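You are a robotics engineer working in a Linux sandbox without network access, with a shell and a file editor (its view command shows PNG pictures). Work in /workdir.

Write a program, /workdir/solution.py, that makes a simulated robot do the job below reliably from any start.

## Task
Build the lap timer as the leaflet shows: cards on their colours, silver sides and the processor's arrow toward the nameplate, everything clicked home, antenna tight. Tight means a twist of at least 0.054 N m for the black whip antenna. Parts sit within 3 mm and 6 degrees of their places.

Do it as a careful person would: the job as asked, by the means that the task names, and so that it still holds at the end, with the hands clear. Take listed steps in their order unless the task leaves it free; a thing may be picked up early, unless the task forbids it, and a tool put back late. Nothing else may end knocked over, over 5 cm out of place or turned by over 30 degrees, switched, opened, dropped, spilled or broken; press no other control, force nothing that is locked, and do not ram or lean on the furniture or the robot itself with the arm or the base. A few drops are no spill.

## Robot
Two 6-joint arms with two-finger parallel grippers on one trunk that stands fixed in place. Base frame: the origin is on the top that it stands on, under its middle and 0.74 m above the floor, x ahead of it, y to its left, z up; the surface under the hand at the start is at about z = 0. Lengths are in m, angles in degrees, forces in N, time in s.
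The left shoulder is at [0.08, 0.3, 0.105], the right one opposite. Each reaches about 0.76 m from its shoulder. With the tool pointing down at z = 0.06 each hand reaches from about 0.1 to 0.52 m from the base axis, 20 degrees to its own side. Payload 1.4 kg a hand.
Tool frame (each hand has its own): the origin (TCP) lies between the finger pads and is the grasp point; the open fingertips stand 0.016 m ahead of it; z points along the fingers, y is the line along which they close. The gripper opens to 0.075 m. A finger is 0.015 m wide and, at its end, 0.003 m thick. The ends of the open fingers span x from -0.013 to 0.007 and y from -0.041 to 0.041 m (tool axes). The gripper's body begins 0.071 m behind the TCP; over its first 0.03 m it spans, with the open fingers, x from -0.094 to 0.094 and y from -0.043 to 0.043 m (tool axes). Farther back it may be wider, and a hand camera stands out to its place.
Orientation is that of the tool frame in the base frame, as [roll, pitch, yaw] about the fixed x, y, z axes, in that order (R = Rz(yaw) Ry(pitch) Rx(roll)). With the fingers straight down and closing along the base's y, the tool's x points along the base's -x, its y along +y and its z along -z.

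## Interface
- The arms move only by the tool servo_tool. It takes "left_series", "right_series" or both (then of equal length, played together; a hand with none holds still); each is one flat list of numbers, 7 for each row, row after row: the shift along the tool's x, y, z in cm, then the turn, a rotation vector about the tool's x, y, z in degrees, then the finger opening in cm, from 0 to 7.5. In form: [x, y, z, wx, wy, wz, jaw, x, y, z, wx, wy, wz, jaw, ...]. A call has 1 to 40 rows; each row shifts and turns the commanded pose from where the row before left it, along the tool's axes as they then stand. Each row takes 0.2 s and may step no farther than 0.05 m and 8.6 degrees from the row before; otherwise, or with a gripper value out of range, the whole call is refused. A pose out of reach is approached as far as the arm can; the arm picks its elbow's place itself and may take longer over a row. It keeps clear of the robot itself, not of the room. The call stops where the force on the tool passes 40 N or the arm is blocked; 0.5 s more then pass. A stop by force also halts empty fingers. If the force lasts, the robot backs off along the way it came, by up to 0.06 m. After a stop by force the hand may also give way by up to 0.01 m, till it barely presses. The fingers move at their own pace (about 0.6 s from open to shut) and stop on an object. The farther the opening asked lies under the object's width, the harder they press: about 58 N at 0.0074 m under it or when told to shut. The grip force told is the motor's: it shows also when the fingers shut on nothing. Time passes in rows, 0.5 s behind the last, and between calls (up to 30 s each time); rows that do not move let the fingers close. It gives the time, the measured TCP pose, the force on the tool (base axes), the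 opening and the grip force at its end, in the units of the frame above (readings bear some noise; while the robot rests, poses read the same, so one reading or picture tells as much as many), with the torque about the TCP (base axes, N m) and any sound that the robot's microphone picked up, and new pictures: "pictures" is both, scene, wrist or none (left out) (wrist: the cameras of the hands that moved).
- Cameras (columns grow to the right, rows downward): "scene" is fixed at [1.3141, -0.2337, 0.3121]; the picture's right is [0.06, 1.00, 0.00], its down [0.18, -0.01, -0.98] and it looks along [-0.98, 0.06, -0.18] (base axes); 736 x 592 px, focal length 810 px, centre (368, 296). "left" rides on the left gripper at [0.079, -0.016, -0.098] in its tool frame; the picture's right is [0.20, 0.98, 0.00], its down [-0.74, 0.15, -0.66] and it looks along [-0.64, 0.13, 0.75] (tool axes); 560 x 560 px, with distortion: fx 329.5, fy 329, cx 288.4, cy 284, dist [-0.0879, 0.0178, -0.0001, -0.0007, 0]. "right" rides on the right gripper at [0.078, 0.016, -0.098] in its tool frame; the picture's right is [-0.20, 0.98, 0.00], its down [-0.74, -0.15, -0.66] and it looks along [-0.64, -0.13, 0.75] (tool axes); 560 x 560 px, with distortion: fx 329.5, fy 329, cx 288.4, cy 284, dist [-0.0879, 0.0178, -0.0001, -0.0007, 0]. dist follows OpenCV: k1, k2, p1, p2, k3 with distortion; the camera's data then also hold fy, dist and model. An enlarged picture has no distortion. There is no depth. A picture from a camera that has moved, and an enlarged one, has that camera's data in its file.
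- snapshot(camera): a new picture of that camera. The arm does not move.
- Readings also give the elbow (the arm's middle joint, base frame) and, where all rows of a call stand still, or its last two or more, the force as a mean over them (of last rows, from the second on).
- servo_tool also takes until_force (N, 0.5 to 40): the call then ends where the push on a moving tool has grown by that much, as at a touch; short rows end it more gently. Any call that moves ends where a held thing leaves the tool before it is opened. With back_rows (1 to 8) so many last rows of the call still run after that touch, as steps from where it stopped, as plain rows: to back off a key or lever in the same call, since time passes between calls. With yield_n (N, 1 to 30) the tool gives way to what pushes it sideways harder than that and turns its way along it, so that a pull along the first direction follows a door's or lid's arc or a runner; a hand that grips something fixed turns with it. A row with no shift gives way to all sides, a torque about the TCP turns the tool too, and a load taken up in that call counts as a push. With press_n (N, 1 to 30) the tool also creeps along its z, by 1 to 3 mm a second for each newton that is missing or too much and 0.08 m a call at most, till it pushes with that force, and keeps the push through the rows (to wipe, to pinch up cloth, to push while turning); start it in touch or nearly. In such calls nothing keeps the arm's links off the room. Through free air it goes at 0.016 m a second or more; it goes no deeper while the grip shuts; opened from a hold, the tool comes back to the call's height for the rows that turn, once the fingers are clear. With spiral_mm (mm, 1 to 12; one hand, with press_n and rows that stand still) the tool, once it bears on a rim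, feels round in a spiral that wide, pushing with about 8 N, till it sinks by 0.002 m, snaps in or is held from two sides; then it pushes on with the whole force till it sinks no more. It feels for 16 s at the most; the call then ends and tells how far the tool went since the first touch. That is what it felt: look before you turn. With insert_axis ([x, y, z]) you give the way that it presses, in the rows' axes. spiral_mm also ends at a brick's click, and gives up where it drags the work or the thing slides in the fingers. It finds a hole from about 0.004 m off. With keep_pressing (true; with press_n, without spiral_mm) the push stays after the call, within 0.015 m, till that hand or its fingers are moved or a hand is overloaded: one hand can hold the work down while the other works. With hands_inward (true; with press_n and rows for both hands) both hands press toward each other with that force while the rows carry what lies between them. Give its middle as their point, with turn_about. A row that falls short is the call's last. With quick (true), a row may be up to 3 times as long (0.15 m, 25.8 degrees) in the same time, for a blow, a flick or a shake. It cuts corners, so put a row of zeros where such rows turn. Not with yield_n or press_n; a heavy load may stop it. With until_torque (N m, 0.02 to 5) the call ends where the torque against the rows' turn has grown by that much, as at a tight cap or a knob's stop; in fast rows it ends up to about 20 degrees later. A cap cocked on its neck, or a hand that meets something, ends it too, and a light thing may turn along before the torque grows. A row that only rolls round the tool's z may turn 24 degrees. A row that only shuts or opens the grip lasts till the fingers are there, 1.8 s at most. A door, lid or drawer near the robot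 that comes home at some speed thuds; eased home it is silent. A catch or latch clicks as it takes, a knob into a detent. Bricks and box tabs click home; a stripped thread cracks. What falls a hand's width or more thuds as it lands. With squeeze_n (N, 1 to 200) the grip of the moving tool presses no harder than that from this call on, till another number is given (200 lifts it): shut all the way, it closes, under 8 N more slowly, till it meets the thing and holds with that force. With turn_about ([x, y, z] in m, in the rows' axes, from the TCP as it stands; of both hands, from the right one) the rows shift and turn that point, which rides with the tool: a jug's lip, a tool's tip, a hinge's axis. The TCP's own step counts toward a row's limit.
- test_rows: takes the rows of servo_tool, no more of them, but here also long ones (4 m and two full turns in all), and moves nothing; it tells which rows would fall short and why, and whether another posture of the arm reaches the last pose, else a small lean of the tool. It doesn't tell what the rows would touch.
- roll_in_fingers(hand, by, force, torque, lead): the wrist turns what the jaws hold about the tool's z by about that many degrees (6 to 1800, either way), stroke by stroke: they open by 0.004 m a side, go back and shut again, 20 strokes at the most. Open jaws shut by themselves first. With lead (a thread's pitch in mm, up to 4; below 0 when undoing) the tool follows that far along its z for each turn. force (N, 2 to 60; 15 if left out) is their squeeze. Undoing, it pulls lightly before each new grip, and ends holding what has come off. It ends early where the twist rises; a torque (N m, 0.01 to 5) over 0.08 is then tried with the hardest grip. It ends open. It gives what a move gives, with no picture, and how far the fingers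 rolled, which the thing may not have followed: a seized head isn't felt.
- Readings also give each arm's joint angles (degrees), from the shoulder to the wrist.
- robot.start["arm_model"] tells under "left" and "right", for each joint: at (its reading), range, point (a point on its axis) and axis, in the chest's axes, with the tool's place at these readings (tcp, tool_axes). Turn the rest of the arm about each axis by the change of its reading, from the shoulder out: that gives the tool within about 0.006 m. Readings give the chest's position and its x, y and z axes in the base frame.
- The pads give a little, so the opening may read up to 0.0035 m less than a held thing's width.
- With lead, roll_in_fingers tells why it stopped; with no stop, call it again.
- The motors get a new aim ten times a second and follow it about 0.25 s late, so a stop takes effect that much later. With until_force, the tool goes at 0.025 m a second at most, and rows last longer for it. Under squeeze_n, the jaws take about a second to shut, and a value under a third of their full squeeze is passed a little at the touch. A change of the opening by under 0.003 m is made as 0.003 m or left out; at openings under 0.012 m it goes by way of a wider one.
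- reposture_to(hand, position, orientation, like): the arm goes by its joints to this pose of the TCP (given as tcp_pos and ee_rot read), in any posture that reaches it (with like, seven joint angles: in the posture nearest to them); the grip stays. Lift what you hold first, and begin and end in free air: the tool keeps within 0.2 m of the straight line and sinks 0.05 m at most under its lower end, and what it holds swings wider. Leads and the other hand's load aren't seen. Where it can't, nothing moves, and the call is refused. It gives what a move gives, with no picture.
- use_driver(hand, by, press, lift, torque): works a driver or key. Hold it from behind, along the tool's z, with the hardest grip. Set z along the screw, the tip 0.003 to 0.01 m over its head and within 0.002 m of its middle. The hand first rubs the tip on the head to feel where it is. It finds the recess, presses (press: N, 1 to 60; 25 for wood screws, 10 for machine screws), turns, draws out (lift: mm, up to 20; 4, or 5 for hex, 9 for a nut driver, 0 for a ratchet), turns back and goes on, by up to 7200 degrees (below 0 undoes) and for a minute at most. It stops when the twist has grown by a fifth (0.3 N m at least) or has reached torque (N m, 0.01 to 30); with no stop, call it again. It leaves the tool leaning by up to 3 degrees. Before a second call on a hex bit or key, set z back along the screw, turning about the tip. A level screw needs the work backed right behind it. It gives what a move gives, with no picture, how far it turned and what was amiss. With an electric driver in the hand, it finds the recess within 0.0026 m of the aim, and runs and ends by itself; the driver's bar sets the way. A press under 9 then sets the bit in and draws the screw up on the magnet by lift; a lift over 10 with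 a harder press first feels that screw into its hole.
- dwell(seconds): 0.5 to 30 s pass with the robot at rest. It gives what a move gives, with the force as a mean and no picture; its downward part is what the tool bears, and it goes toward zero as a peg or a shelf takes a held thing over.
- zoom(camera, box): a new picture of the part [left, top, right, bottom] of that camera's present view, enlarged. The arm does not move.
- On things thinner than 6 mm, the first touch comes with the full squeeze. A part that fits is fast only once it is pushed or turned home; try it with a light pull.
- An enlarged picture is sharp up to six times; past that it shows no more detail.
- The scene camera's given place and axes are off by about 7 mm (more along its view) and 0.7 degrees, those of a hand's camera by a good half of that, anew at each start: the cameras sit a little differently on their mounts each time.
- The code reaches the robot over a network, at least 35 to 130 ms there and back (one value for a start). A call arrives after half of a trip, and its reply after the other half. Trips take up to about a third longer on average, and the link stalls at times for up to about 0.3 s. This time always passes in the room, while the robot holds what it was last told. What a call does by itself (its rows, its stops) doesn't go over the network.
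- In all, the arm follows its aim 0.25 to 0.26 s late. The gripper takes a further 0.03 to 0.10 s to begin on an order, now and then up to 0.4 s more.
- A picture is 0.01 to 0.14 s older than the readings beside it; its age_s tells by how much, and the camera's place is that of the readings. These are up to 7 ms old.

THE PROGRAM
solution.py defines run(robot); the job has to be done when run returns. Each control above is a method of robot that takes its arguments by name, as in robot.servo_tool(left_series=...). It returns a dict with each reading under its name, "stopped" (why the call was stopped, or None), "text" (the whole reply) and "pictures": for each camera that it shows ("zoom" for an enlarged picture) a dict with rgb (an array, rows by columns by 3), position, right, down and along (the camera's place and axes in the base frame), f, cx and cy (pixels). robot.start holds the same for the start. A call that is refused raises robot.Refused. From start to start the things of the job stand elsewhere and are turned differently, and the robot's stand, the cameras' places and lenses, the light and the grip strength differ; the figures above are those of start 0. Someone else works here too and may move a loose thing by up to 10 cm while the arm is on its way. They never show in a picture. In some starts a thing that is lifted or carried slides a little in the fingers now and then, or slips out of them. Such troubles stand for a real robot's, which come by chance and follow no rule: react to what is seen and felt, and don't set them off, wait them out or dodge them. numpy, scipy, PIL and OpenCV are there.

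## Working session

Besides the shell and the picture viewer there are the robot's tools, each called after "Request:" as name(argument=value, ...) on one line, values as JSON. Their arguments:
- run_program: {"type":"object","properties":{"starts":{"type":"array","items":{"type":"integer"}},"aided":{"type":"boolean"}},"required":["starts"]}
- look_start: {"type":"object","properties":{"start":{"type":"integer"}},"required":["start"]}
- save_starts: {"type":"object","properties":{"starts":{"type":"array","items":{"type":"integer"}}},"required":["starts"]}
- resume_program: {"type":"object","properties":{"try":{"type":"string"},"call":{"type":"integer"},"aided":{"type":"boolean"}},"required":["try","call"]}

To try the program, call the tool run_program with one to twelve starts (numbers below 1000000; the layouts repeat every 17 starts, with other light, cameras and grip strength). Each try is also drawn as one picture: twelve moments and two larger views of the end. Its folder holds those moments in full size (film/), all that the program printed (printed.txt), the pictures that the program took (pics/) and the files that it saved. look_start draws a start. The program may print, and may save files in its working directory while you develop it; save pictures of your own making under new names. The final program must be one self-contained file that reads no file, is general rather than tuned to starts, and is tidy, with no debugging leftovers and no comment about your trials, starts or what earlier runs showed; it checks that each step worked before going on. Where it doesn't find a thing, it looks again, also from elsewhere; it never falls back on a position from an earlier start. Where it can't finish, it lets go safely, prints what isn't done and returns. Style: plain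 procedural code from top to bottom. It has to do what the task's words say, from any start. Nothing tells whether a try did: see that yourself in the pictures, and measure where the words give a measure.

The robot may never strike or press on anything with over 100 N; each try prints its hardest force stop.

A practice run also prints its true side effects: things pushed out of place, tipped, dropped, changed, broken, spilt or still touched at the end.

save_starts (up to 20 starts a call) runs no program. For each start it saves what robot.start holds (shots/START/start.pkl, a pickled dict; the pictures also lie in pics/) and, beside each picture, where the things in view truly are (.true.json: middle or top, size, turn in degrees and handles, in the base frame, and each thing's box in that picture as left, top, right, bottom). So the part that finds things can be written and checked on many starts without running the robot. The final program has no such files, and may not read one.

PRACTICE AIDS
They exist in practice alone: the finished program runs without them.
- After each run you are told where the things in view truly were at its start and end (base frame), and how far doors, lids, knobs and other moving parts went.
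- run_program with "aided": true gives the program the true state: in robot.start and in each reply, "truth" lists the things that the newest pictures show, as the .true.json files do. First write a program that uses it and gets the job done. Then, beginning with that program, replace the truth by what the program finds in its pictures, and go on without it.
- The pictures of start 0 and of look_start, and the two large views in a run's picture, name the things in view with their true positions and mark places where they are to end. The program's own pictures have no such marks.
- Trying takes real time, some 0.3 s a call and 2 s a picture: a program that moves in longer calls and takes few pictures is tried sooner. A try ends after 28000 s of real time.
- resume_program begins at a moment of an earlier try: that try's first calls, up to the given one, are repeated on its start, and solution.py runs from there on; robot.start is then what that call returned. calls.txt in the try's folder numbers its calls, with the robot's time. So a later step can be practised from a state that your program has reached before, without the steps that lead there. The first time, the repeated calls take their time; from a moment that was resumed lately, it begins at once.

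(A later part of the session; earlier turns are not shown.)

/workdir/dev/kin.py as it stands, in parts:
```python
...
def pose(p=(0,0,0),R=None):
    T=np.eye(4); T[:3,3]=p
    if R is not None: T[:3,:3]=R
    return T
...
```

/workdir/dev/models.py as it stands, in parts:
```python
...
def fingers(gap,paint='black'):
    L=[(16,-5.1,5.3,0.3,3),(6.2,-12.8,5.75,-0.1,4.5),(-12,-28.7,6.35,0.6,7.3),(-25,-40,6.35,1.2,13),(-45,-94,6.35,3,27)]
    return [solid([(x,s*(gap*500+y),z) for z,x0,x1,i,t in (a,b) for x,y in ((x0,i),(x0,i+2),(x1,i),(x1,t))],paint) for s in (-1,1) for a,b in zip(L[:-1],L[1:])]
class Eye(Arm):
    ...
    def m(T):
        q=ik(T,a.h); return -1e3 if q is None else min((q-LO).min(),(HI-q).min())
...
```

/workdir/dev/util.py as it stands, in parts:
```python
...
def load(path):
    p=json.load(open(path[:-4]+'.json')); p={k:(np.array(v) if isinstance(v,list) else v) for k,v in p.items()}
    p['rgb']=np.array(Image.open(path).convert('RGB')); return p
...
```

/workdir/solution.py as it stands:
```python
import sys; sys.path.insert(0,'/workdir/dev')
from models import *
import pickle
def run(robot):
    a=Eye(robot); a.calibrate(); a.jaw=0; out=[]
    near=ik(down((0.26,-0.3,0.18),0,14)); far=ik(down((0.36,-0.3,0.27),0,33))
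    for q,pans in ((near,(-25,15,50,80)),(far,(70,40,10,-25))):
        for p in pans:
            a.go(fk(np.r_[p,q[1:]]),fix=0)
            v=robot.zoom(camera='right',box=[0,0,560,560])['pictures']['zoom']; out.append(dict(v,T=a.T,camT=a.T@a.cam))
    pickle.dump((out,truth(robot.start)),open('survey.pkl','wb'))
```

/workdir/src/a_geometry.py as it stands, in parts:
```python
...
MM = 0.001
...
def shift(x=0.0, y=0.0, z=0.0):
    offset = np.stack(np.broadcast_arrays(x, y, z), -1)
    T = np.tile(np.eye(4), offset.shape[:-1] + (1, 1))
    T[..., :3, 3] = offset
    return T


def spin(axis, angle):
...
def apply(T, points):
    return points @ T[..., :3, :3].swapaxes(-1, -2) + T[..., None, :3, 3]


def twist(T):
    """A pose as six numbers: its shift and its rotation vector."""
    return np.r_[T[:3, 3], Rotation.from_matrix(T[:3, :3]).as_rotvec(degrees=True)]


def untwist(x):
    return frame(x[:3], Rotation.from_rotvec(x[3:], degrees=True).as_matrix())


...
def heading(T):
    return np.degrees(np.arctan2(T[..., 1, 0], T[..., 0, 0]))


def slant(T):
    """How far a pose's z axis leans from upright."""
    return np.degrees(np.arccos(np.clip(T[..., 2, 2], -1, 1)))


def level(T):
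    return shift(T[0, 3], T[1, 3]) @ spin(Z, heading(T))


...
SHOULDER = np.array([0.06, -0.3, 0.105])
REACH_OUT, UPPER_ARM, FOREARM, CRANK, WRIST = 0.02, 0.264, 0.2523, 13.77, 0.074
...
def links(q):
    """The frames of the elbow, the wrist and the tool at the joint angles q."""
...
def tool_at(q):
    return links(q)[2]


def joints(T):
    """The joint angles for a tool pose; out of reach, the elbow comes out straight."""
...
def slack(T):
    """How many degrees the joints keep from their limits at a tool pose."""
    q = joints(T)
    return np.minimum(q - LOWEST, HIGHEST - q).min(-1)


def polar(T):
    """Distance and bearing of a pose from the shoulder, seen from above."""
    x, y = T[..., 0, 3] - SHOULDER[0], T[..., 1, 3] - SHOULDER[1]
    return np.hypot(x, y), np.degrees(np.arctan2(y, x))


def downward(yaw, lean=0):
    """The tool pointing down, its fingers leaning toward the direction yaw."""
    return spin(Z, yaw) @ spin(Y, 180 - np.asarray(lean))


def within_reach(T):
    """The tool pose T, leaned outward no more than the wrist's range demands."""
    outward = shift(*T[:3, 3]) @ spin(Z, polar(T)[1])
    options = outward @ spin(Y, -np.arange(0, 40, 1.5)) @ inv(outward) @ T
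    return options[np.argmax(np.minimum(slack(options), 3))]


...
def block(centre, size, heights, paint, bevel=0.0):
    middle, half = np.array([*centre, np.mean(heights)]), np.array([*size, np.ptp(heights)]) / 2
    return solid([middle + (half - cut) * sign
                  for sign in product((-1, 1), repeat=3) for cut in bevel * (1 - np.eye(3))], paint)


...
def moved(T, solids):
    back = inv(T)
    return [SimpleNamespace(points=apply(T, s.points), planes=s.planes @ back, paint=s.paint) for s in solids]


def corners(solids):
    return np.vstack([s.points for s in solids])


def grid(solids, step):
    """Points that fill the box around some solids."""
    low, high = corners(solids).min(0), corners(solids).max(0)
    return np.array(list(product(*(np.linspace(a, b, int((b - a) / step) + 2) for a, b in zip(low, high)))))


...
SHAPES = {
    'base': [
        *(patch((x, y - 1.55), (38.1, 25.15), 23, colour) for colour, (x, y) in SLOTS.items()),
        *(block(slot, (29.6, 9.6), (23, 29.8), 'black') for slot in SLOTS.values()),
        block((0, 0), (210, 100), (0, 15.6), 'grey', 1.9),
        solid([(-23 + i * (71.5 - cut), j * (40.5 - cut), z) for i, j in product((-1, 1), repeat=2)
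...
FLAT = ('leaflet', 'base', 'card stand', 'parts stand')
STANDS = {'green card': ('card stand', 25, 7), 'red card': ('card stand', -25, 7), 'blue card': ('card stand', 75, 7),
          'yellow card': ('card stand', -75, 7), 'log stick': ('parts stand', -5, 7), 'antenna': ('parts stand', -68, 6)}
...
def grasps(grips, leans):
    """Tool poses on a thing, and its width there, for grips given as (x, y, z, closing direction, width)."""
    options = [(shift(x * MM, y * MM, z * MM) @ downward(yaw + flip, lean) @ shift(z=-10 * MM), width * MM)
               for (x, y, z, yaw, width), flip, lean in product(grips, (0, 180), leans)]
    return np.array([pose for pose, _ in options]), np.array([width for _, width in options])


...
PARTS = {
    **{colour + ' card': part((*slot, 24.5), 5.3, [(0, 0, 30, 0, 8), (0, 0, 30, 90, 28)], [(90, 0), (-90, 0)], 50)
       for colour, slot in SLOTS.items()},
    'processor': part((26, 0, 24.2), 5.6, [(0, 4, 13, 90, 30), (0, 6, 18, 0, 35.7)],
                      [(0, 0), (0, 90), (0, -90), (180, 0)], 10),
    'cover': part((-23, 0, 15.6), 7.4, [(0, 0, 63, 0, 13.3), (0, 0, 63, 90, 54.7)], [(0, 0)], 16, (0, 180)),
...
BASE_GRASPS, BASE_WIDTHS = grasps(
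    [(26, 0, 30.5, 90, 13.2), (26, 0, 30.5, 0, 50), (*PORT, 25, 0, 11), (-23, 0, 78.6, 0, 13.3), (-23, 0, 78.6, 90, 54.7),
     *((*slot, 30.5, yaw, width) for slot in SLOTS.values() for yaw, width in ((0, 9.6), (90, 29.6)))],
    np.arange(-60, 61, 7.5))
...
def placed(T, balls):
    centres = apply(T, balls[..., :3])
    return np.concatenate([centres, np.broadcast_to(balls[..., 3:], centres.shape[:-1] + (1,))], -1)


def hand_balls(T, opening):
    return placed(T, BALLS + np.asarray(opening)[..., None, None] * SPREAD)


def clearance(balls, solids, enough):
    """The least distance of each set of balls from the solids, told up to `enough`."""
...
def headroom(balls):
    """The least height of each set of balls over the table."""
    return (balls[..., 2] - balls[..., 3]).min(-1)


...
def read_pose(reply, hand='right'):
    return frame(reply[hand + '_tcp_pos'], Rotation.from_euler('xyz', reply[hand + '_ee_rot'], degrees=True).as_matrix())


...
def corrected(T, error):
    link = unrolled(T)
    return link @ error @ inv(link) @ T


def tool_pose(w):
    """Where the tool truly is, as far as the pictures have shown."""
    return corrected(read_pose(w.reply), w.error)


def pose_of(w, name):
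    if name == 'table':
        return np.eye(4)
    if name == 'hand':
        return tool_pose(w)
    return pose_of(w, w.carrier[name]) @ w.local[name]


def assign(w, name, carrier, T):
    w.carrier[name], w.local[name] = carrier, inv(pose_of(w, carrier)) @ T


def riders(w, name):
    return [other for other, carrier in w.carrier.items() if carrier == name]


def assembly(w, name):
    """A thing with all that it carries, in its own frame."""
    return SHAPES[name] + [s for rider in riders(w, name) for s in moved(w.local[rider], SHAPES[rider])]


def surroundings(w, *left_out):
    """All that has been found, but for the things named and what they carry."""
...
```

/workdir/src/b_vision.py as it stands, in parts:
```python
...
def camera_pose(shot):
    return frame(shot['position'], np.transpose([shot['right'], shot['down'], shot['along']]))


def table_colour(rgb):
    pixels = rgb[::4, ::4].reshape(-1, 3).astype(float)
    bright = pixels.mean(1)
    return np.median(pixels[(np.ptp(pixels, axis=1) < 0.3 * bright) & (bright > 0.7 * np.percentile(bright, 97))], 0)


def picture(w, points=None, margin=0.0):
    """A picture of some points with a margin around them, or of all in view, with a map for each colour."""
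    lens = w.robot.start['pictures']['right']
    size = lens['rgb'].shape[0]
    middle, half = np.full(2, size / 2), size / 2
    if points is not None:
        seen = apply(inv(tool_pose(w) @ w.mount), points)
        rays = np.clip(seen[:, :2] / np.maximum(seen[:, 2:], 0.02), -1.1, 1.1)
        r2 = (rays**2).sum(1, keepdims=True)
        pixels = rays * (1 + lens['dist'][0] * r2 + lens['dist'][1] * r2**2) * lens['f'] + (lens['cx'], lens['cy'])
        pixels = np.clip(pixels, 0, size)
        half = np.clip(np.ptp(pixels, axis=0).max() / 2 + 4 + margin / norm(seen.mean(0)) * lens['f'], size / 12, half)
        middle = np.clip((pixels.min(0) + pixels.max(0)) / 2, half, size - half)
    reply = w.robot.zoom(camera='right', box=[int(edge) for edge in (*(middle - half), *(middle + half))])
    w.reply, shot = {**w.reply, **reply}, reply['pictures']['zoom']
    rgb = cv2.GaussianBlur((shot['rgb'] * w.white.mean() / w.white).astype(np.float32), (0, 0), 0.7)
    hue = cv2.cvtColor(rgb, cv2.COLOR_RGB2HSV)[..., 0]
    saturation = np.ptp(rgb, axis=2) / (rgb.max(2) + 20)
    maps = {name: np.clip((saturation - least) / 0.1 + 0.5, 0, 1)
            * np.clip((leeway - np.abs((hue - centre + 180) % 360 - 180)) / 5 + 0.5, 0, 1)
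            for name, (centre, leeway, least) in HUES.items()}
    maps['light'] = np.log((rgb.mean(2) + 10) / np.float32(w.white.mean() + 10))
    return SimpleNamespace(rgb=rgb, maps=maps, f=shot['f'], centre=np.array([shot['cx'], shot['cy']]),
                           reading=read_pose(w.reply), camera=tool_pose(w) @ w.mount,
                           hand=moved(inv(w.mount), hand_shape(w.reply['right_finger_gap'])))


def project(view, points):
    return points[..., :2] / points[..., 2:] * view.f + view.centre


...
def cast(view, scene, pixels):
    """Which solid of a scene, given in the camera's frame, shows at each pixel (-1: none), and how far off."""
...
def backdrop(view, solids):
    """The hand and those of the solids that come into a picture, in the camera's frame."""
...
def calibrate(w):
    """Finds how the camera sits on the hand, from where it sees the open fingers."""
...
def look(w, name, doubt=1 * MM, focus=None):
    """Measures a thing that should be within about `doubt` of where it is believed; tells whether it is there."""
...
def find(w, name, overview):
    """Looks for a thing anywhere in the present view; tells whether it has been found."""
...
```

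```bash
cd /workdir/src && cat > c_motion.py <<'E'
# --------------------------------------------------------------------------------------- moving

RISES = np.array([(0, -up - near, near, 0, 0, 0) for up, near in
                  ((0, 0), (6, 0), (13, 0), (24, 0), (4, 12), (13, 12), (6, 28), (20, 28))])


def carried(w):
    return next(iter(riders(w, 'hand')), None)


def send(w, rows, **options):
    """Plays rows; raises where the arm runs into something or the fingers lose what they hold."""
    for first in range(0, len(rows), 40):
        before = read_pose(w.reply)
        w.reply = w.robot.servo_tool(right_series=np.round(rows[first:first + 40], 4).ravel().tolist(), **options)
        move = twist(inv(before) @ read_pose(w.reply))
        w.drift = max(w.drift, min(1, w.drift + 4 * norm(move[:3]) + norm(move[3:]) / 60))
        if w.width and w.reply['right_finger_gap'] < 0.6 * w.width:
            name, w.width = carried(w), 0
            if name:
                assign(w, name, 'table', level(pose_of(w, name)))
                w.lost.add(name)
            raise RuntimeError('the fingers have lost their hold')
        if w.reply['stopped'] and 'until_torque' not in options:
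            raise RuntimeError(w.reply['stopped'])


def rows_along(w, path, step):
    """The rows that take the tool along some true poses, in steps of at most this length."""
    readings, rows = corrected(np.array(path), inv(w.error)), []
    for a, b in zip(readings, readings[1:]):
        move = twist(inv(a) @ b)
        count = 1 + int(max(norm(move[:3]) / step, norm(move[3:]) / min(8.3, 400 * step)))
        marks = [untwist(move * i / count) for i in range(count + 1)]
        rows += [[*twist(inv(c) @ d) * (100, 100, 100, 1, 1, 1), 100 * w.jaw] for c, d in zip(marks, marks[1:])]
    return rows


def line(w, T, step=0.012):
    send(w, rows_along(w, [tool_pose(w), T], step))


def stand_still(w, count, **options):
    send(w, [[0, 0, 0, 0, 0, 0, 100 * w.jaw]] * count, **options)


def set_jaw(w, opening):
    w.jaw = min(opening, 0.075)
    stand_still(w, 1)


def arm_balls(w, q):
    """Forearm, hand and load as balls, at the joint angles q."""
    elbow, _, tool = links(q)
    balls = [placed(elbow, np.array([(0, 0, z * FOREARM, 0.05) for z in (0.4, 0.7, 1)])), hand_balls(tool, w.jaw)]
    if carried(w):
        points = grid(SHAPES[carried(w)], 0.03)
        balls.append(placed(tool @ w.local[carried(w)], np.c_[points, np.zeros(len(points))]))
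    return np.concatenate(balls, -2)


def travel(w, T):
    """Goes to a pose through free air, rising and drawing in on the way as far as the things around ask."""
    start, goal = joints(tool_pose(w)), joints(T)
    routes = np.array([(start, start + a, goal + b, goal) for a in RISES for b in RISES])
    marks = np.r_[np.arange(0, 1, 1 / 6), np.arange(1, 2, 1 / 18), np.linspace(2, 3, 7)]
    blend = np.maximum(0, 1 - np.abs(marks[:, None] - np.arange(4)))
    balls = arm_balls(w, blend @ routes)
    gaps = np.minimum(clearance(balls, surroundings(w, carried(w)), 0.04), headroom(balls))
    lengths = norm(np.diff(balls[..., :3], axis=1), axis=-1).max(-1)
    toll = 1 + 60 * (1 - gaps / 0.04)**2 + 500 * (gaps < 0.005)
    best = np.argmin((lengths * (toll[:, 1:] + toll[:, :-1])).sum(1))
    if gaps[best, 6:].min() < min(0, gaps[best, 0]):
        raise RuntimeError('there is no free way for the hand')
    for a, b in zip(routes[best], routes[best, 1:]):
        if np.abs(b - a).max() > 0.5:
            a = joints(tool_pose(w))
            path = tool_at(np.linspace(a, b, 2 + int(np.abs(b - a).max() / (4 if carried(w) else 6))))
            send(w, rows_along(w, path, 0.03 if carried(w) else 0.045))
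    line(w, T)


def lower(w, T):
    """Sinks gently to a pose or onto what is in the way, and takes back what the arm could not follow."""
    line(w, T, 0.003)
    send(w, rows_along(w, [T, tool_pose(w)], 0.005))


def let_go(w):
    """Opens the fingers a little and draws them back."""
    w.width = 0
    set_jaw(w, max(w.jaw, w.reply['right_finger_gap'] + 0.014 * (w.jaw == 0)))
    line(w, within_reach(tool_pose(w) @ shift(z=-0.018)), 0.008)
    line(w, within_reach(shift(z=0.012) @ tool_pose(w) @ shift(z=-0.012)))


# ------------------------------------------------------------------------------------ searching

LOOKOUTS = np.array([shift(*SHOULDER[:2]) @ spin(Z, bearing) @ shift(out, 0, up) @ downward(0, lean)
                     for out, up, lean, bearings in ((0.2, 0.18, 14, (-25, 15, 50, 80)), (0.3, 0.27, 33, (70, 40, 10, -25)),
                                                     (0.25, 0.23, 22, (-45, -5, 30, 62)), (0.36, 0.3, 45, (55, 25, -5)),
                                                     (0.16, 0.16, 3, (-20, 20, 60)))
                     for bearing in bearings])
CELL, MAP_CORNER, MAP_SIZE = 0.005, np.array([-0.1, -0.8]), (220, 260)


def in_sight(w, name):
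    seen = apply(inv(tool_pose(w) @ w.mount) @ pose_of(w, name), corners(SHAPES[name])).mean(0)
    across, down = seen[:2] / max(seen[2], 1e-3)
    return abs(across) < 0.8 and -0.8 < down < min(0.4, abs(across) - 0.15)


def look_around(w):
    """Measures the large things in sight anew, and looks for those that are missing."""
    for name in FLAT[::-1]:
        if name not in w.lost and in_sight(w, name):
            look(w, name, 4 * MM)
    view = picture(w)
    for name in [name for name in SHAPES if name in w.lost]:
        view.camera = tool_pose(w) @ w.mount
        if find(w, name, view):
            w.lost.remove(name)
    return view


def search(w):
    """Looks for what is missing, first from near where it last was, then from everywhere else."""
    if not carried(w):
        w.jaw = 0
    last = next((pose_of(w, name) for name in w.lost if name in w.carrier), tool_pose(w))
    aims = apply(LOOKOUTS, np.array([(-0.04, 0, 0.19)]))[:, 0]
    for T in LOOKOUTS[np.argsort(norm(aims[:, :2] - last[:2, 3], axis=1))]:
        travel(w, T)
        look_around(w)
        if not w.lost:
            return
    raise LookupError('cannot find the ' + ', the '.join(sorted(w.lost)))


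def cells(points):
    return np.clip(np.round((points[..., :2] - MAP_CORNER) / CELL), 0, np.array(MAP_SIZE) - 1).astype(np.int32)


def room_map(solids, blocked):
    """For each cell of the table, the distance to the nearest solid or blocked cell; negative within them."""
    taken = blocked.astype(np.uint8)
    for s in solids:
        cv2.fillConvexPoly(taken, cv2.convexHull(cells(s.points)[:, ::-1].copy()), 1)
    return CELL * (ndimage.distance_transform_edt(taken == 0) - ndimage.distance_transform_edt(taken))


def room(distances, poses, name):
    """How far a thing at each of these poses keeps from everything in a room map."""
    points = grid(SHAPES[name], 0.025)
    if name == 'base':
        points = points[points[:, 2] == 0]
    index = cells(apply(poses, points))
    return distances[index[..., 0], index[..., 1]].min(-1)


def survey(w):
    """Finds all things, and marks where the table ends or something unknown lies on it."""
    w.jaw, views = 0, []
    for T in LOOKOUTS[:8]:
        travel(w, T)
        views.append(look_around(w))
    if w.lost:
        search(w)
    points = np.c_[np.indices(MAP_SIZE).reshape(2, -1).T * CELL + MAP_CORNER, np.zeros(np.prod(MAP_SIZE))]
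    shown, bare = np.zeros((2, len(points)), bool)
    for view in views:
        view.camera = corrected(view.reading, w.error) @ w.mount
        seen = apply(inv(view.camera), points)
        pixels = project(view, seen)
        inside = np.flatnonzero((seen[:, 2] > 0.05) & ((pixels > 0) & (pixels < len(view.rgb) - 1)).all(1))
        inside = inside[cast(view, backdrop(view, surroundings(w)), pixels[inside])[0] < 0]
        column, row = pixels[inside].astype(int).T
        shown[inside] = True
        bare[inside] |= view.maps['light'][row, column] > -0.5
    apart = room_map(surroundings(w), np.zeros(MAP_SIZE)) > 0.02
    w.blocked = ndimage.binary_opening((shown & ~bare).reshape(MAP_SIZE) & apart, np.ones((4, 4)))


def inspect(w, name):
    """Measures a thing, after what carries it; raises if it is not there."""
    on_table = w.carrier[name] == 'table'
    if w.carrier[name] in FLAT:
        inspect(w, w.carrier[name])
    if not look(w, name, 5 * MM if on_table else 1.5 * MM) and not look(w, name, 15 * MM if on_table else 6 * MM):
        w.lost.add(name)
        raise RuntimeError(f'the {name} is not where it was')


E
cat > d_plan.py <<'E'
# ------------------------------------------------------------------------------------- planning

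UPRIGHT = 10  # the hand presses parts home leaning by no more than this


def lean_of(T):
    return 180 - slant(T)


def rate(w, name, poses, tools, openings, host='table', rise=0.0):
    """Scores from 0 (impossible) to 1 for holding a thing at some poses with some grasps, and raising it from there."""
    T = poses @ tools
    score = np.clip(np.minimum(slack(T) - 4, slack(shift(z=rise) @ T)) / 8, 0, 1) * (lean_of(T) < 75)
    viable = score > 0
    openings = np.broadcast_to(np.minimum(openings, 0.075), score.shape)[viable]
    balls = np.concatenate([hand_balls(T[viable] @ shift(z=-back), openings) for back in (0, 0.015, 0.03)], -2)
    near = np.minimum(headroom(balls), clearance(balls, surroundings(w, name), 0.005))
    far = clearance(balls, surroundings(w, name, host), 0.02)
    score[viable] *= np.clip(np.minimum((near - 0.5 * MM) / 0.004, far / 0.02), 0, 1)
    return score * (1 - lean_of(T) / 150)


def fits_around(w, name, tools, openings):
    """Which grasps keep the open fingers clear of the thing itself."""
    return clearance(hand_balls(tools, np.minimum(openings, 0.075)), assembly(w, name), 0.005) > MM


def taking_scores(w, name):
    p = PARTS[name]
    return (rate(w, name, pose_of(w, name), p.grasps, p.widths + p.spare, w.carrier[name], 0.012)
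            * fits_around(w, name, p.grasps, p.widths + p.spare))


def seating_scores(w, name, tools, widths):
    """How well each grasp puts a part into the base, for each way in which it may sit there."""
    p = PARTS[name]
    seats = (pose_of(w, 'base') @ p.seats)[:, None]
    scores = rate(w, name, seats, tools, widths + 0.014, 'base', 0.045 if name == 'cover' else 0.015)
    return scores * (lean_of(tools) <= p.lean)


def stops(w, name):
    """Free places on the table where a part could be set down for a new grip, and how roomy each is."""
    count, rests = 6000, PARTS[name].rests
    out = w.random.uniform(0.2, 0.6, count)
    poses = (shift(*SHOULDER[:2]) @ spin(Z, w.random.uniform(-40, 100, count)) @ shift(out)
             @ spin(Z, w.random.uniform(0, 360, count)) @ rests[w.random.integers(len(rests), size=count)])
    poses = shift(z=-apply(poses, corners(SHAPES[name]))[..., 2].min(-1)) @ poses
    space = room(room_map(surroundings(w, name) + w.lane, w.blocked), poses, name)
    scores = np.clip((space - 0.008) / 0.027, 0, 1) * np.clip(1 - 2 * (out - 0.4), 0, 1)
    best = np.argsort(-scores, kind='stable')[:200]
    return poses[best], scores[best]


def plan_move(w, name, to_base):
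    """Chooses a grasp on a part, and where to take it: into the base, or to a stop on the way there.

    Returns the grasp, the part's width in it, the thing that is to carry the part, and its pose on that.
    """
    p = PARTS[name]
    if carried(w):
        tools, widths = np.r_[p.grasps, [inv(w.local[name])]], np.r_[p.widths, w.width]
        taking = np.arange(len(tools)) == len(p.grasps)
    else:
        tools, widths, taking = p.grasps, p.widths, taking_scores(w, name)
    upright = np.where(lean_of(tools) <= UPRIGHT, 1, 0.6)
    goals, scores = [('base', seat) for seat in p.seats], seating_scores(w, name, tools, widths) * upright * to_base
    if (scores * taking).max() < 0.35 * taking.max():
        poses, space = stops(w, name)
        at_stop = rate(w, name, poses[:, None], tools, widths + p.spare, rise=0.012) * space[:, None]
        regrip = at_stop * fits_around(w, name, tools, widths + p.spare)
        worth = scores.max(0) if to_base else upright * (lean_of(tools) <= p.lean)
        for _ in range(3):
            onward = at_stop * 0.5 * (regrip * worth).max(1, keepdims=True)
            worth = np.maximum(worth, onward.max(0))
        goals, scores = goals + [('table', T) for T in poses], np.r_[scores, onward]
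        if name in STANDS and carried(w):
            stand, x, z = STANDS[name]
            back = rate(w, name, pose_of(w, stand) @ shift(x * MM, 0, z * MM), tools, widths + 0.014, stand)
            goals, scores = goals + [(stand, shift(x * MM, 0, z * MM))], np.r_[scores, [0.1 * back]]
    goal, grasp = np.unravel_index(np.argmax(scores * taking), scores.shape)
    if not scores[goal, grasp] * taking[grasp] > 0:
        raise RuntimeError(f'no way to move the {name}')
    return tools[grasp], widths[grasp], *goals[goal]


def screwing_poses(base):
    """The tool's poses along one stroke that turns the antenna."""
    hold = base @ PARTS['antenna'].seats[0] @ shift(z=0.067)
    return shift(*hold[:3, 3]) @ downward(polar(hold)[1]) @ spin(Z, np.arange(-96, 97, 8))


def ease_of_work(w, names, base):
    """From 0 to 1, how well the hardest of some parts could be put in with the base at this pose."""
    taking = {name: taking_scores(w, name) * (1 - lean_of(PARTS[name].grasps) / 60)
              for name in names if w.carrier[name] in ('card stand', 'parts stand')}
    loose = riders(w, 'table') + riders(w, 'hand')
    trial = SimpleNamespace(**vars(w))
    trial.local = {**w.local, 'base': base}
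    trial.carrier = {name: carrier for name, carrier in w.carrier.items() if name in FLAT or name not in loose}
    ease = 1
    for name in names:
        p = PARTS[name]
        scores = seating_scores(trial, name, p.grasps, p.widths).max(0)
        ease = min(ease, scores[lean_of(p.grasps) <= UPRIGHT].max())
        if name in taking and taking[name].max() > 0:
            ease = min(ease, (scores * taking[name]).max() / taking[name].max())
        if name == 'antenna':
            ease = min(ease, rate(trial, name, np.eye(4), screwing_poses(base), 0.04, 'base').min())
    return ease


def plan_slide(w, names):
    """The cheapest way for the base over the table to a place where the parts named can be put in."""
    start = pose_of(w, 'base')
    shape = (41, 41, 24)
    i, j, k = np.indices(shape).reshape(3, -1)
    first = np.ravel_multi_index((28, 24, 0), shape)
    poses = shift(0.02 * (i - i[first]), 0.02 * (j - j[first])) @ start @ spin(Z, 15 * k)
    loose = [name for name in riders(w, 'table') if name in PARTS]
    firm = room(room_map(surroundings(w, 'base', *loose), w.blocked), poses, 'base')
    toll = 1 + 30 * np.clip(1 - firm / 0.035, 0, 1)**2 + 1000 * (firm < 0.008)
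    for name in loose:
        toll += 8 * (room(room_map(moved(pose_of(w, name), SHAPES[name]), np.zeros(MAP_SIZE)), poses, 'base') < 0.025)
    graph = sparse.csr_matrix((len(poses), len(poses)))
    for di, dj, dk in ((1, 0, 0), (0, 1, 0), (1, 1, 0), (1, -1, 0), (0, 0, 1)):
        here = np.flatnonzero((i + di < shape[0]) & (j + dj < shape[1]) & (j + dj >= 0))
        there = np.ravel_multi_index((i[here] + di, j[here] + dj, k[here] + dk), shape, mode='wrap')
        graph += sparse.csr_matrix((0.01 * norm([di, dj, 1.5 * dk]) * (toll[here] + toll[there]), (here, there)), graph.shape)
    cost, previous = dijkstra(graph, directed=False, indices=first, return_predecessors=True)
    cost += 0.05 * toll
    for name in names:
        out, bearing = polar(poses @ PARTS[name].seats[0])
        cost += np.where((out > 0.2) & (out < (0.35 if name in ('cover', 'antenna') else 0.39)) & (bearing > -35), 0, np.inf)
    node, least = None, np.inf
    for candidate in np.argsort(cost)[:300]:
        if cost[candidate] >= least:
            break
        ease = ease_of_work(w, names, poses[candidate])
        if ease > 0.45 and cost[candidate] + 3 * max(0, 0.85 - ease) < least:
            node, least = candidate, cost[candidate] + 3 * max(0, 0.85 - ease)
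    if node is None:
        raise RuntimeError('no place for the base within reach')
    nodes = [node]
    while nodes[-1] != first:
        nodes.append(previous[nodes[-1]])
    return poses[nodes[::-1]]


E
cat > e_steps.py <<'E'
# ---------------------------------------------------------------------------------------- steps

def close_in(w, name, grasp, width, focus=None):
    """Centres the open fingers on a thing by sight, and shuts them."""
    for attempt in range(5):
        line(w, pose_of(w, name) @ grasp, 0.008)
        if not look(w, name, focus=focus):
            inspect(w, name)
        miss = np.abs(twist(inv(pose_of(w, name) @ grasp) @ tool_pose(w)))
        if miss[Y] < 0.6 * MM and miss[:3].max() < 1.2 * MM and miss[3:].max() < 2:
            break
    else:
        if miss[:3].max() > 2.5 * MM:
            raise RuntimeError(f'cannot centre the fingers on the {name}')
    set_jaw(w, 0)
    if not width - 0.004 < w.reply['right_finger_gap'] < width + 0.003:
        raise RuntimeError(f'the fingers have not closed on the {name} as they should')
    w.width = width


def grip(w, name, grasp, width, spare):
    w.jaw = min(width + spare, 0.075)
    travel(w, within_reach(pose_of(w, name) @ grasp @ shift(z=-0.045)))
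    inspect(w, name)
    if not rate(w, name, pose_of(w, name), grasp[None], w.jaw, w.carrier[name])[0] > 0:
        raise RuntimeError(f'the {name} needs another grasp')
    line(w, within_reach(pose_of(w, name) @ grasp @ shift(z=-0.022)))
    focus = grasp[:3, 3] + 0.04 * np.array(list(product((-1, 1), (-1, 1), (-0.3,)))) if name == 'base' else None
    if not look(w, name, focus=focus):
        inspect(w, name)
    close_in(w, name, grasp, width, focus)


def measure_load(w):
    """Measures how the carried part sits in the fingers."""
    if not any(look(w, carried(w), doubt) for doubt in (1.5 * MM, 5 * MM, 12 * MM)):
        raise RuntimeError(f'cannot see how the {carried(w)} sits in the fingers')


def lift(w, name):
    T = pose_of(w, name)
    assign(w, name, 'hand', T)
    line(w, within_reach(shift(z=0.016) @ tool_pose(w)), 0.004)
    line(w, within_reach(shift(z=0.04 if name == 'cover' and T[2, 3] > 0.01 else 0.015) @ tool_pose(w)), 0.008)
    measure_load(w)


def put(w, name, host, seat):
    """Sets the carried part down on the table, or into a socket of the host, without pushing it home."""
    def hand_for(height):
        return shift(z=height) @ pose_of(w, host) @ seat @ inv(w.local[name])

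    travel(w, within_reach(hand_for(0.03 if host == 'table' else 0.057)))
    if host == 'table':
        measure_load(w)
        line(w, hand_for(0.01), 0.006)
        lower(w, hand_for(-0.008))
    else:
        inspect(w, host)
        measure_load(w)
        if slack(hand_for(0)) < 2:
            raise RuntimeError(f'the {name} cannot go in with this grasp')
        entry = PARTS[name].entry
        focus = None if name == 'cover' else seat[:3, 3] + 0.035 * np.array(list(product((-1, 1), (-1, 1), (0,))))
        for height in (0.035, entry + 0.009, *[entry + 0.003] * 5):
            line(w, within_reach(hand_for(height)), 0.008)
            if not look(w, host, focus=focus):
                inspect(w, host)
            measure_load(w)
            miss = np.abs(twist(inv(shift(z=entry + 0.003) @ pose_of(w, host) @ seat) @ pose_of(w, name)))
            if miss[:2].max() < 0.4 * MM and miss[Z] < 1.5 * MM and miss[3:].max() < 1.2:
                break
        else:
            if miss[:2].max() > 1.5 * MM:
                raise RuntimeError(f'cannot line the {name} up')
        lower(w, hand_for(entry - 0.004))
    assign(w, name, host, pose_of(w, host) @ seat if host == 'table' else pose_of(w, name))
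    if host != 'base' or name == 'antenna' or lean_of(inv(pose_of(w, 'base')) @ tool_pose(w)) > UPRIGHT + 2:
        let_go(w)
        inspect(w, name)


def pull_cover(w):
    """Draws the cover nearer with the shut fingertips on its top, where it is too far off for a grip."""
    def touch():
        cover = pose_of(w, 'cover')
        outward = shift(*cover[:2, 3], 0.0525) @ spin(Z, polar(cover)[1])
        options = np.array([outward @ shift(-near) @ downward(0, lean) @ spin(Z, roll) @ shift(z=-0.016)
                            for near in np.arange(0.018, 0.06, 0.004) for lean in range(56, 75, 3) for roll in (90, -90)])
        tips = apply(inv(cover) @ options, np.array([(0, 0, 0.016)]))[:, 0]
        balls = hand_balls(shift(z=0.005) @ options, 0)
        free = (np.abs(tips[:, :2]) < (0.068, 0.037)).all(1) & (np.abs(tips[:, :2]) > (0.039, 0.018)).any(1)
        free &= (clearance(balls, surroundings(w), 0.01) > MM) & (headroom(balls) > 0.008)
        best = np.argmax(np.where(free, np.minimum(slack(options), 6), -90))
        if not free[best] or slack(options[best]) < -11:
            raise RuntimeError('the cover is out of reach')
        return options[best]

    def pressing(T):
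        q, tip = joints(T), shift(z=0.016)
        lever = (tool_at(q + 0.01 * np.eye(6)) @ tip - tool_at(q) @ tip)[:, 2, 3] / np.radians(0.01)
        return tool_at(q - np.degrees(3.0 * lever / (80, 80, 80, 8, 8, 8)))

    w.jaw = 0
    travel(w, shift(z=0.025) @ touch() @ shift(z=-0.03))
    inspect(w, 'cover')
    line(w, shift(z=0.014) @ touch())
    inspect(w, 'cover')
    start = touch()
    line(w, shift(z=0.006) @ start, 0.005)
    inward = spin(Z, polar(start)[1]) @ (-0.06, 0, 0, 0)
    path = shift(*np.linspace((0, 0, 0), inward[:3], 7).T) @ start
    send(w, rows_along(w, [tool_pose(w), *map(pressing, path), path[-1], shift(z=0.03) @ path[-1]], 0.006))
    assign(w, 'cover', 'table', shift(*0.7 * inward[:3]) @ pose_of(w, 'cover'))
    if not look(w, 'cover', 0.02):
        inspect(w, 'cover')


def move_part(w, name, to_base):
    """Takes a part one stage farther: into the base or, where that is not possible yet, to a better place."""
    if not carried(w):
        if name == 'cover' and taking_scores(w, name).max() < 0.25 and polar(pose_of(w, name))[0] > 0.58:
            pull_cover(w)
            return
        grasp, width, _, _ = plan_move(w, name, to_base)
        grip(w, name, grasp, width, PARTS[name].spare)
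        lift(w, name)
    put(w, name, *plan_move(w, name, to_base)[2:])


def slide_base(w, path):
    """Slides the base along as much of a path as one grip on it allows."""
    pinches = np.c_[(BASE_GRASPS @ shift(z=0.01))[:, :3, 3], np.zeros(len(BASE_GRASPS))]
    usable = (clearance(pinches[:, None], assembly(w, 'base'), 0.01) < MM) & fits_around(w, 'base', BASE_GRASPS, BASE_WIDTHS + 0.016)
    scores = np.minimum.accumulate(rate(w, 'base', path[:, None], BASE_GRASPS, BASE_WIDTHS + 0.016) * usable)
    central = 1 - 4 * norm(pinches[:, :2], axis=1)
    merit = np.arange(len(path))[:, None] * scores**0.7 * central
    last, best = np.unravel_index(np.argmax(merit), merit.shape)
    if not merit[last, best] > 0:
        raise RuntimeError('no grip on the base lets it be slid')
    grasp = BASE_GRASPS[best]
    grip(w, 'base', grasp, BASE_WIDTHS[best], 0.016)
    if norm((pose_of(w, 'base') - path[0])[:3, 3]) > 0.025:
        raise RuntimeError('the base has been moved')
    hold = inv(pose_of(w, 'base')) @ tool_pose(w)
    start, commanded = tool_pose(w), tool_pose(w)
    try:
        for T in [*path[1:last + 1], path[last]]:
            commanded = commanded @ inv(tool_pose(w)) @ T @ hold
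            line(w, T @ hold, 0.008)
    finally:
        assign(w, 'base', 'table', level(tool_pose(w) @ inv(hold)))
    send(w, rows_along(w, [commanded, tool_pose(w)], 0.008))
    let_go(w)
    if not look(w, 'base', 0.015):
        inspect(w, 'base')


def bring_base(w, names):
    """One move toward having the base where the hand can work on it from above: clears its way, or slides it."""
    path = plan_slide(w, names)
    w.lane = [s for T in path for s in moved(T, [block((0, 0), (210, 100), (0, 15), 'hidden')])]
    lane = room_map(w.lane, np.zeros(MAP_SIZE))
    in_way = [name for name in riders(w, 'table') if name in PARTS and room(lane, pose_of(w, name), name) < 0.012]
    if in_way:
        move_part(w, min(in_way, key=lambda name: polar(pose_of(w, name))[0]), False)
    else:
        slide_base(w, path)
    w.lane = []


def off_seat(w, name):
    """How a part on the base differs from the nearest way of sitting home: sideways, in height, and in angle."""
    misses = [np.abs(twist(inv(seat) @ w.local[name])) for seat in PARTS[name].seats]
    miss = min(misses, key=lambda m: m[5])
    return norm(miss[:2]), miss[Z], miss[3:5 if name == 'antenna' else 6].max()


def press_home(w, name):
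    """Pushes a part that stands in its socket until it clicks; tells whether it then sits right."""
    p = PARTS[name]
    if not w.width:
        best = np.argmax(taking_scores(w, name) * np.where(lean_of(p.grasps) <= UPRIGHT, 1, 0.01))
        grip(w, name, p.grasps[best], p.widths[best], p.spare)
    down = (-tool_pose(w)[2, :3]).round(3).tolist()
    clicked = False
    for force in (4, 10, 16, 22, 28):
        if not clicked:
            stand_still(w, 10, press_n=force, insert_axis=down)
            clicked = 'snap' in w.reply.get('heard', '')
    stand_still(w, 8, press_n=1, insert_axis=down)
    if not clicked:
        lift(w, name)
        raise RuntimeError(f'the {name} has not clicked')
    let_go(w)
    assign(w, name, 'base', pose_of(w, 'base') @ min(p.seats, key=lambda seat: norm(twist(inv(seat) @ w.local[name])[3:])))
    inspect(w, name)
    sideways, height, angle = off_seat(w, name)
    return max(sideways, height) < 3 * MM and angle < 6


def screw_home(w):
    """Turns the antenna stroke by stroke until it twice refuses to go on; tells whether it then sits right."""
    w.jaw = 0.04
    travel(w, within_reach(shift(z=0.05) @ screwing_poses(pose_of(w, 'base'))[0]))
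    stalls = 0
    for stroke in range(16):
        inspect(w, 'antenna')
        poses = screwing_poses(pose_of(w, 'base'))
        close_in(w, 'antenna', inv(pose_of(w, 'antenna')) @ poses[0], PARTS['antenna'].widths[0])
        start = tool_pose(w)
        send(w, rows_along(w, start @ inv(poses[0]) @ poses, 0.03), until_torque=0.1)
        stalls = stalls + 1 if w.reply['stopped'] else 0
        w.width = 0
        set_jaw(w, 0.04)
        if stalls == 2:
            break
        rolled = (heading(poses[0]) - heading(tool_pose(w)) + 20) % 360 - 20
        send(w, rows_along(w, [tool_pose(w), *poses[:max(1, int(rolled / 8))][::-1]], 0.03))
    inspect(w, 'antenna')
    sideways, height, angle = off_seat(w, 'antenna')
    line(w, within_reach(shift(z=0.03) @ tool_pose(w)))
    line(w, within_reach(shift(z=0.04) @ tool_pose(w)))
    return stalls == 2 and max(sideways, height) < 2 * MM and angle < 6


def back_off(w):
    """Gets the hand free after a step has gone wrong."""
    try:
        if carried(w):
            line(w, within_reach(shift(z=0.02) @ tool_pose(w)), 0.006)
        else:
            let_go(w)
    except (RuntimeError, w.robot.Refused) as trouble:
        print('while backing off:', trouble)


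def install(w, names):
    """Gets the first of the parts named home, one move at a time, as things then stand; tells whether it is."""
    name, troubles = names[0], 0
    for _ in range(30):
        try:
            if w.lost:
                search(w)
            elif carried(w):
                move_part(w, carried(w), carried(w) == name and not w.lane)
            elif not w.width and ease_of_work(w, names, pose_of(w, 'base')) < (0.25 if riders(w, 'base') else 0.4):
                bring_base(w, names)
            elif w.carrier[name] != 'base' or off_seat(w, name)[0] > 3 * MM or off_seat(w, name)[2] > 15:
                move_part(w, name, True)
            elif screw_home(w) if name == 'antenna' else press_home(w, name):
                return True
        except (RuntimeError, w.robot.Refused) as trouble:
            print(f'{name}: {trouble}')
            back_off(w)
            troubles += 1
            if troubles == 10:
                break
    return False


def withdraw(w):
    """Sets down whatever is still in the fingers and takes the hand away from the work."""
    for _ in range(3):
        try:
            if carried(w):
                move_part(w, carried(w), False)
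            travel(w, LOOKOUTS[0])
            return
        except (RuntimeError, w.robot.Refused) as trouble:
            print('while withdrawing:', trouble)
            back_off(w)


def run(robot):
    lens = robot.start['pictures']['right']
    w = SimpleNamespace(
        robot=robot, reply=robot.start, random=np.random.default_rng(0), white=table_colour(lens['rgb']),
        mount=inv(read_pose(robot.start)) @ camera_pose(lens),  # the camera's pose on the tool
        error=np.eye(4), drift=2.0,  # the error of the arm's readings, and how unsure that is
        jaw=0.075, width=0,  # the opening asked of the fingers, and the width of what they hold
        carrier={name: stand for name, (stand, _, _) in STANDS.items()},  # what each thing rests on
        local={name: shift(x * MM, 0, z * MM) for name, (_, x, z) in STANDS.items()},  # and its pose on that
        lost=set(SHAPES) - set(STANDS), blocked=np.zeros(MAP_SIZE), lane=[])
    remaining = list(PARTS)
    try:
        set_jaw(w, 0.075)
        calibrate(w)
        survey(w)
        while remaining and install(w, remaining):
            print(f'The {remaining.pop(0)} is home.')
    except (LookupError, RuntimeError, robot.Refused) as trouble:
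        print(trouble)
    withdraw(w)
    print('Not done: ' + ', '.join(remaining) if remaining else 'The lap timer is built.')
E
cat > /workdir/build.sh <<'E'
#!/bin/bash
# build.sh [tail.py]  -> solution.py
cd /workdir/src; cat a_geometry.py b_vision.py c_motion.py d_plan.py e_steps.py > /workdir/src/main.py
cp /workdir/src/main.py /workdir/solution.py
for t in "$@"; do cat /workdir/src/$t >> /workdir/solution.py; done
python3 -c "import ast;ast.parse(open('/workdir/solution.py').read())"; wc -l /workdir/solution.py
E
chmod +x /workdir/build.sh; /workdir/build.sh; cd /workdir/src; time python3 -c "
import main as m, numpy as np
q=np.array([20,30,80,50,70,40.]); print(m.joints(m.tool_at(q)))
print(m.slack(m.LOOKOUTS).round())
print({k:len(p.grasps) for k,p in m.PARTS.items()}, len(m.BASE_GRASPS))
"
```

```text
1299 /workdir/solution.py
[20. 30. 80. 50. 70. 40.]
[10. 10. 10. 10. 14. 14. 14. 14.  9.  9.  9.  9. 25. 25. 25.  5.  5.  5.]
{'red card': 192, 'blue card': 192, 'yellow card': 192, 'green card': 192, 'processor': 192, 'cover': 192, 'log stick': 192, 'antenna': 384} 442
real	0m0.510s
user	0m0.566s
sys	0m0.059s
```

```bash
cd /workdir/src; cat > t_survey.py <<'E'
import pickle,sys,glob,time,numpy as np,cv2
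import main as m
from types import SimpleNamespace as NS
from scipy.spatial.transform import Rotation
np.set_printoptions(precision=1,suppress=True,linewidth=200)
NAMES={'base':'timer base','card stand':'receiver stand','parts stand':'small parts stand','leaflet':'leaflet','processor':'purple processor board','cover':'clear cover'}
def test(f,verbose=False):
    out,t=pickle.load(open(f,'rb')); n=int(f.split('start')[1].split('/')[0])
    start=pickle.load(open(f'/workdir/shots/{n%17}/start.pkl','rb')); st={'k':-1,'pics':0}
    def zoom(camera,box):
        o=out[st['k']]; st['pics']+=1
        if box==[0,0,560,560]: return {'pictures':{'zoom':o}}
        x=(np.array(box,float).reshape(2,2)-(288.4,284))/329.3; r2=(x*x).sum(1,keepdims=True); x=x*(1+0.0879*r2+0.01*r2*r2)
        u=x*o['f']+(o['cx'],o['cy']); k=560/(u[1]-u[0]).max()
        rgb=cv2.warpAffine(o['rgb'],np.array([[k,0,-k*u[0,0]],[0,k,-k*u[0,1]]]),(560,560),flags=cv2.INTER_CUBIC,borderMode=cv2.BORDER_REPLICATE)
        return {'pictures':{'zoom':dict(rgb=rgb,f=o['f']*k,cx=k*(o['cx']-u[0,0]),cy=k*(o['cy']-u[0,1]))}}
    robot=NS(start=start,zoom=zoom)
    w=NS(robot=robot,reply=dict(start),random=np.random.default_rng(0),white=m.table_colour(out[1]['rgb']),mount=np.linalg.inv(out[0]['T'])@out[0]['camT'],error=np.eye(4),drift=2.0,jaw=0,width=0,
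      carrier={n:s for n,(s,_,_) in m.STANDS.items()},local={n:m.shift(x/1e3,0,z/1e3) for n,(_,x,z) in m.STANDS.items()},lost=set(m.SHAPES)-set(m.STANDS),blocked=np.zeros(m.MAP_SIZE),lane=[])
    def travel(w,T):
        st['k']+=1; T=out[st['k']]['T']; w.reply.update(right_tcp_pos=T[:3,3],right_ee_rot=Rotation.from_matrix(T[:3,:3]).as_euler('xyz',degrees=True),right_finger_gap=0.0); w.drift=max(w.drift,1)
    m.travel=travel; m.search=lambda w:None
    fit0=m.fit; find0=m.find; qs=[]
    def fit(*a):
        r=fit0(*a); qs.append(round(float(r[1]),2)); return r
    log={}
    def find(w,name,v):
        qs.clear(); r=find0(w,name,v)
        if qs: log.setdefault(name,[]).append(f"v{st['k']}:{max(qs)}"+('*' if r else ''))
        return r
    m.fit=fit; m.find=find; t0=time.time()
    m.survey(w); m.fit=fit0; m.find=find0
    print(n,'%.0fs'%(time.time()-t0),st['pics'],'pics lost',w.lost or '')
    for k,v in NAMES.items():
        s=''
        if k not in w.lost:
            T=m.pose_of(w,k); c=m.apply(T,np.array([[0,0,0.01]]))[0]; per=180 if k=='cover' else 360
            e=(c[:2]-t[v]['centre'][:2])*1000; a=(m.heading(T)-t[v]['yaw']+per/2)%per-per/2
            s=f"{e} {a:.1f} tilt {m.slant(T):.0f}/{t[v]['tilt']}"
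            if not verbose and np.abs(e).max()<8 and abs(a)<3 and abs(m.slant(T)-t[v]['tilt'])<4: continue
        print('   ',k,s,*log.get(k,[]))
    w.robot=None; pickle.dump((w,t),open(f'/workdir/pics/w{n%17}.pkl','wb'))
if __name__=='__main__':
    fs=sorted(glob.glob('/workdir/runs/02[01]_start*/survey.pkl'))
    for i in map(int,sys.argv[2:]): test(fs[i],sys.argv[1]=='v')
E
export OMP_NUM_THREADS=1 OPENBLAS_NUM_THREADS=1; python3 t_survey.py v 0 1 > /tmp/o1 2>&1 & python3 t_survey.py v 3 8 > /tmp/o2 2>&1; wait; cat /tmp/o1 /tmp/o2
```

```text
17 13s 31 pics lost 
    base [11.3 -1.6] -1.2 tilt 0/0 v0:0.15 v1:0.66*
    card stand [2. 8.] -2.1 tilt 0/0 v0:0.13 v1:0.97*
    parts stand [5.7 7.8] -2.3 tilt 0/0 v1:0.97*
    leaflet [17.9  1.2] -2.5 tilt 0/0 v0:0.07 v1:0.9*
    processor [8.6 6.9] -2.3 tilt 5/0 v1:0.72*
    cover [-1.8 -8.4] -2.1 tilt 0/0 v2:0.76*
18 18s 37 pics lost 
    base [-4.9  8.8] 1.0 tilt 0/0 v0:0.13 v1:0.75*
    card stand [-3.7 -2.1] 1.0 tilt 0/0 v0:0.09 v1:0.97*
    parts stand [-6.4 -2. ] 2.0 tilt 0/0 v0:0.14 v1:0.34 v2:0.92*
    leaflet [-7.7  8.2] 0.5 tilt 0/0 v0:0.11 v1:0.76*
    processor [-0.8  5.2] 1.2 tilt 52/49 v1:0.54 v2:0.48 v3:0.32 v4:0.44 v5:0.6*
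    cover [-11.2  10.1] 1.2 tilt 0/0 v2:0.92*
20 12s 31 pics lost 
    base [10.   3.2] -2.4 tilt 0/0 v0:0.7*
    card stand [5.7 3.7] -1.8 tilt 0/0 v1:0.34 v2:0.93*
    parts stand [11.8 -0.8] -0.8 tilt 0/0 v0:0.09 v1:0.14 v2:0.87*
    leaflet [ 7.8 -1.1] -1.1 tilt 0/0 v1:0.7*
    processor [12.5  4.2] -1.8 tilt 3/0 v1:0.78*
    cover [-0.9 14.3] -3.2 tilt 1/0 v0:0.74*
25 11s 29 pics lost 
    base [ 8.6 -3.8] -1.7 tilt 0/0 v0:0.19 v1:0.71*
    card stand [ 3.  -3.8] -0.4 tilt 0/0 v0:0.08 v1:0.86*
    parts stand [ 6.  -3.7] -0.5 tilt 0/0 v0:0.08 v1:0.98*
    leaflet [10.8 -7.5] -1.0 tilt 0/0 v0:0.15 v1:0.76*
    processor [ 6.7 -4.9] -1.1 tilt 3/0 v1:0.68*
    cover [-0.3 -8.5] -0.6 tilt 0/0 v2:0.92*
```

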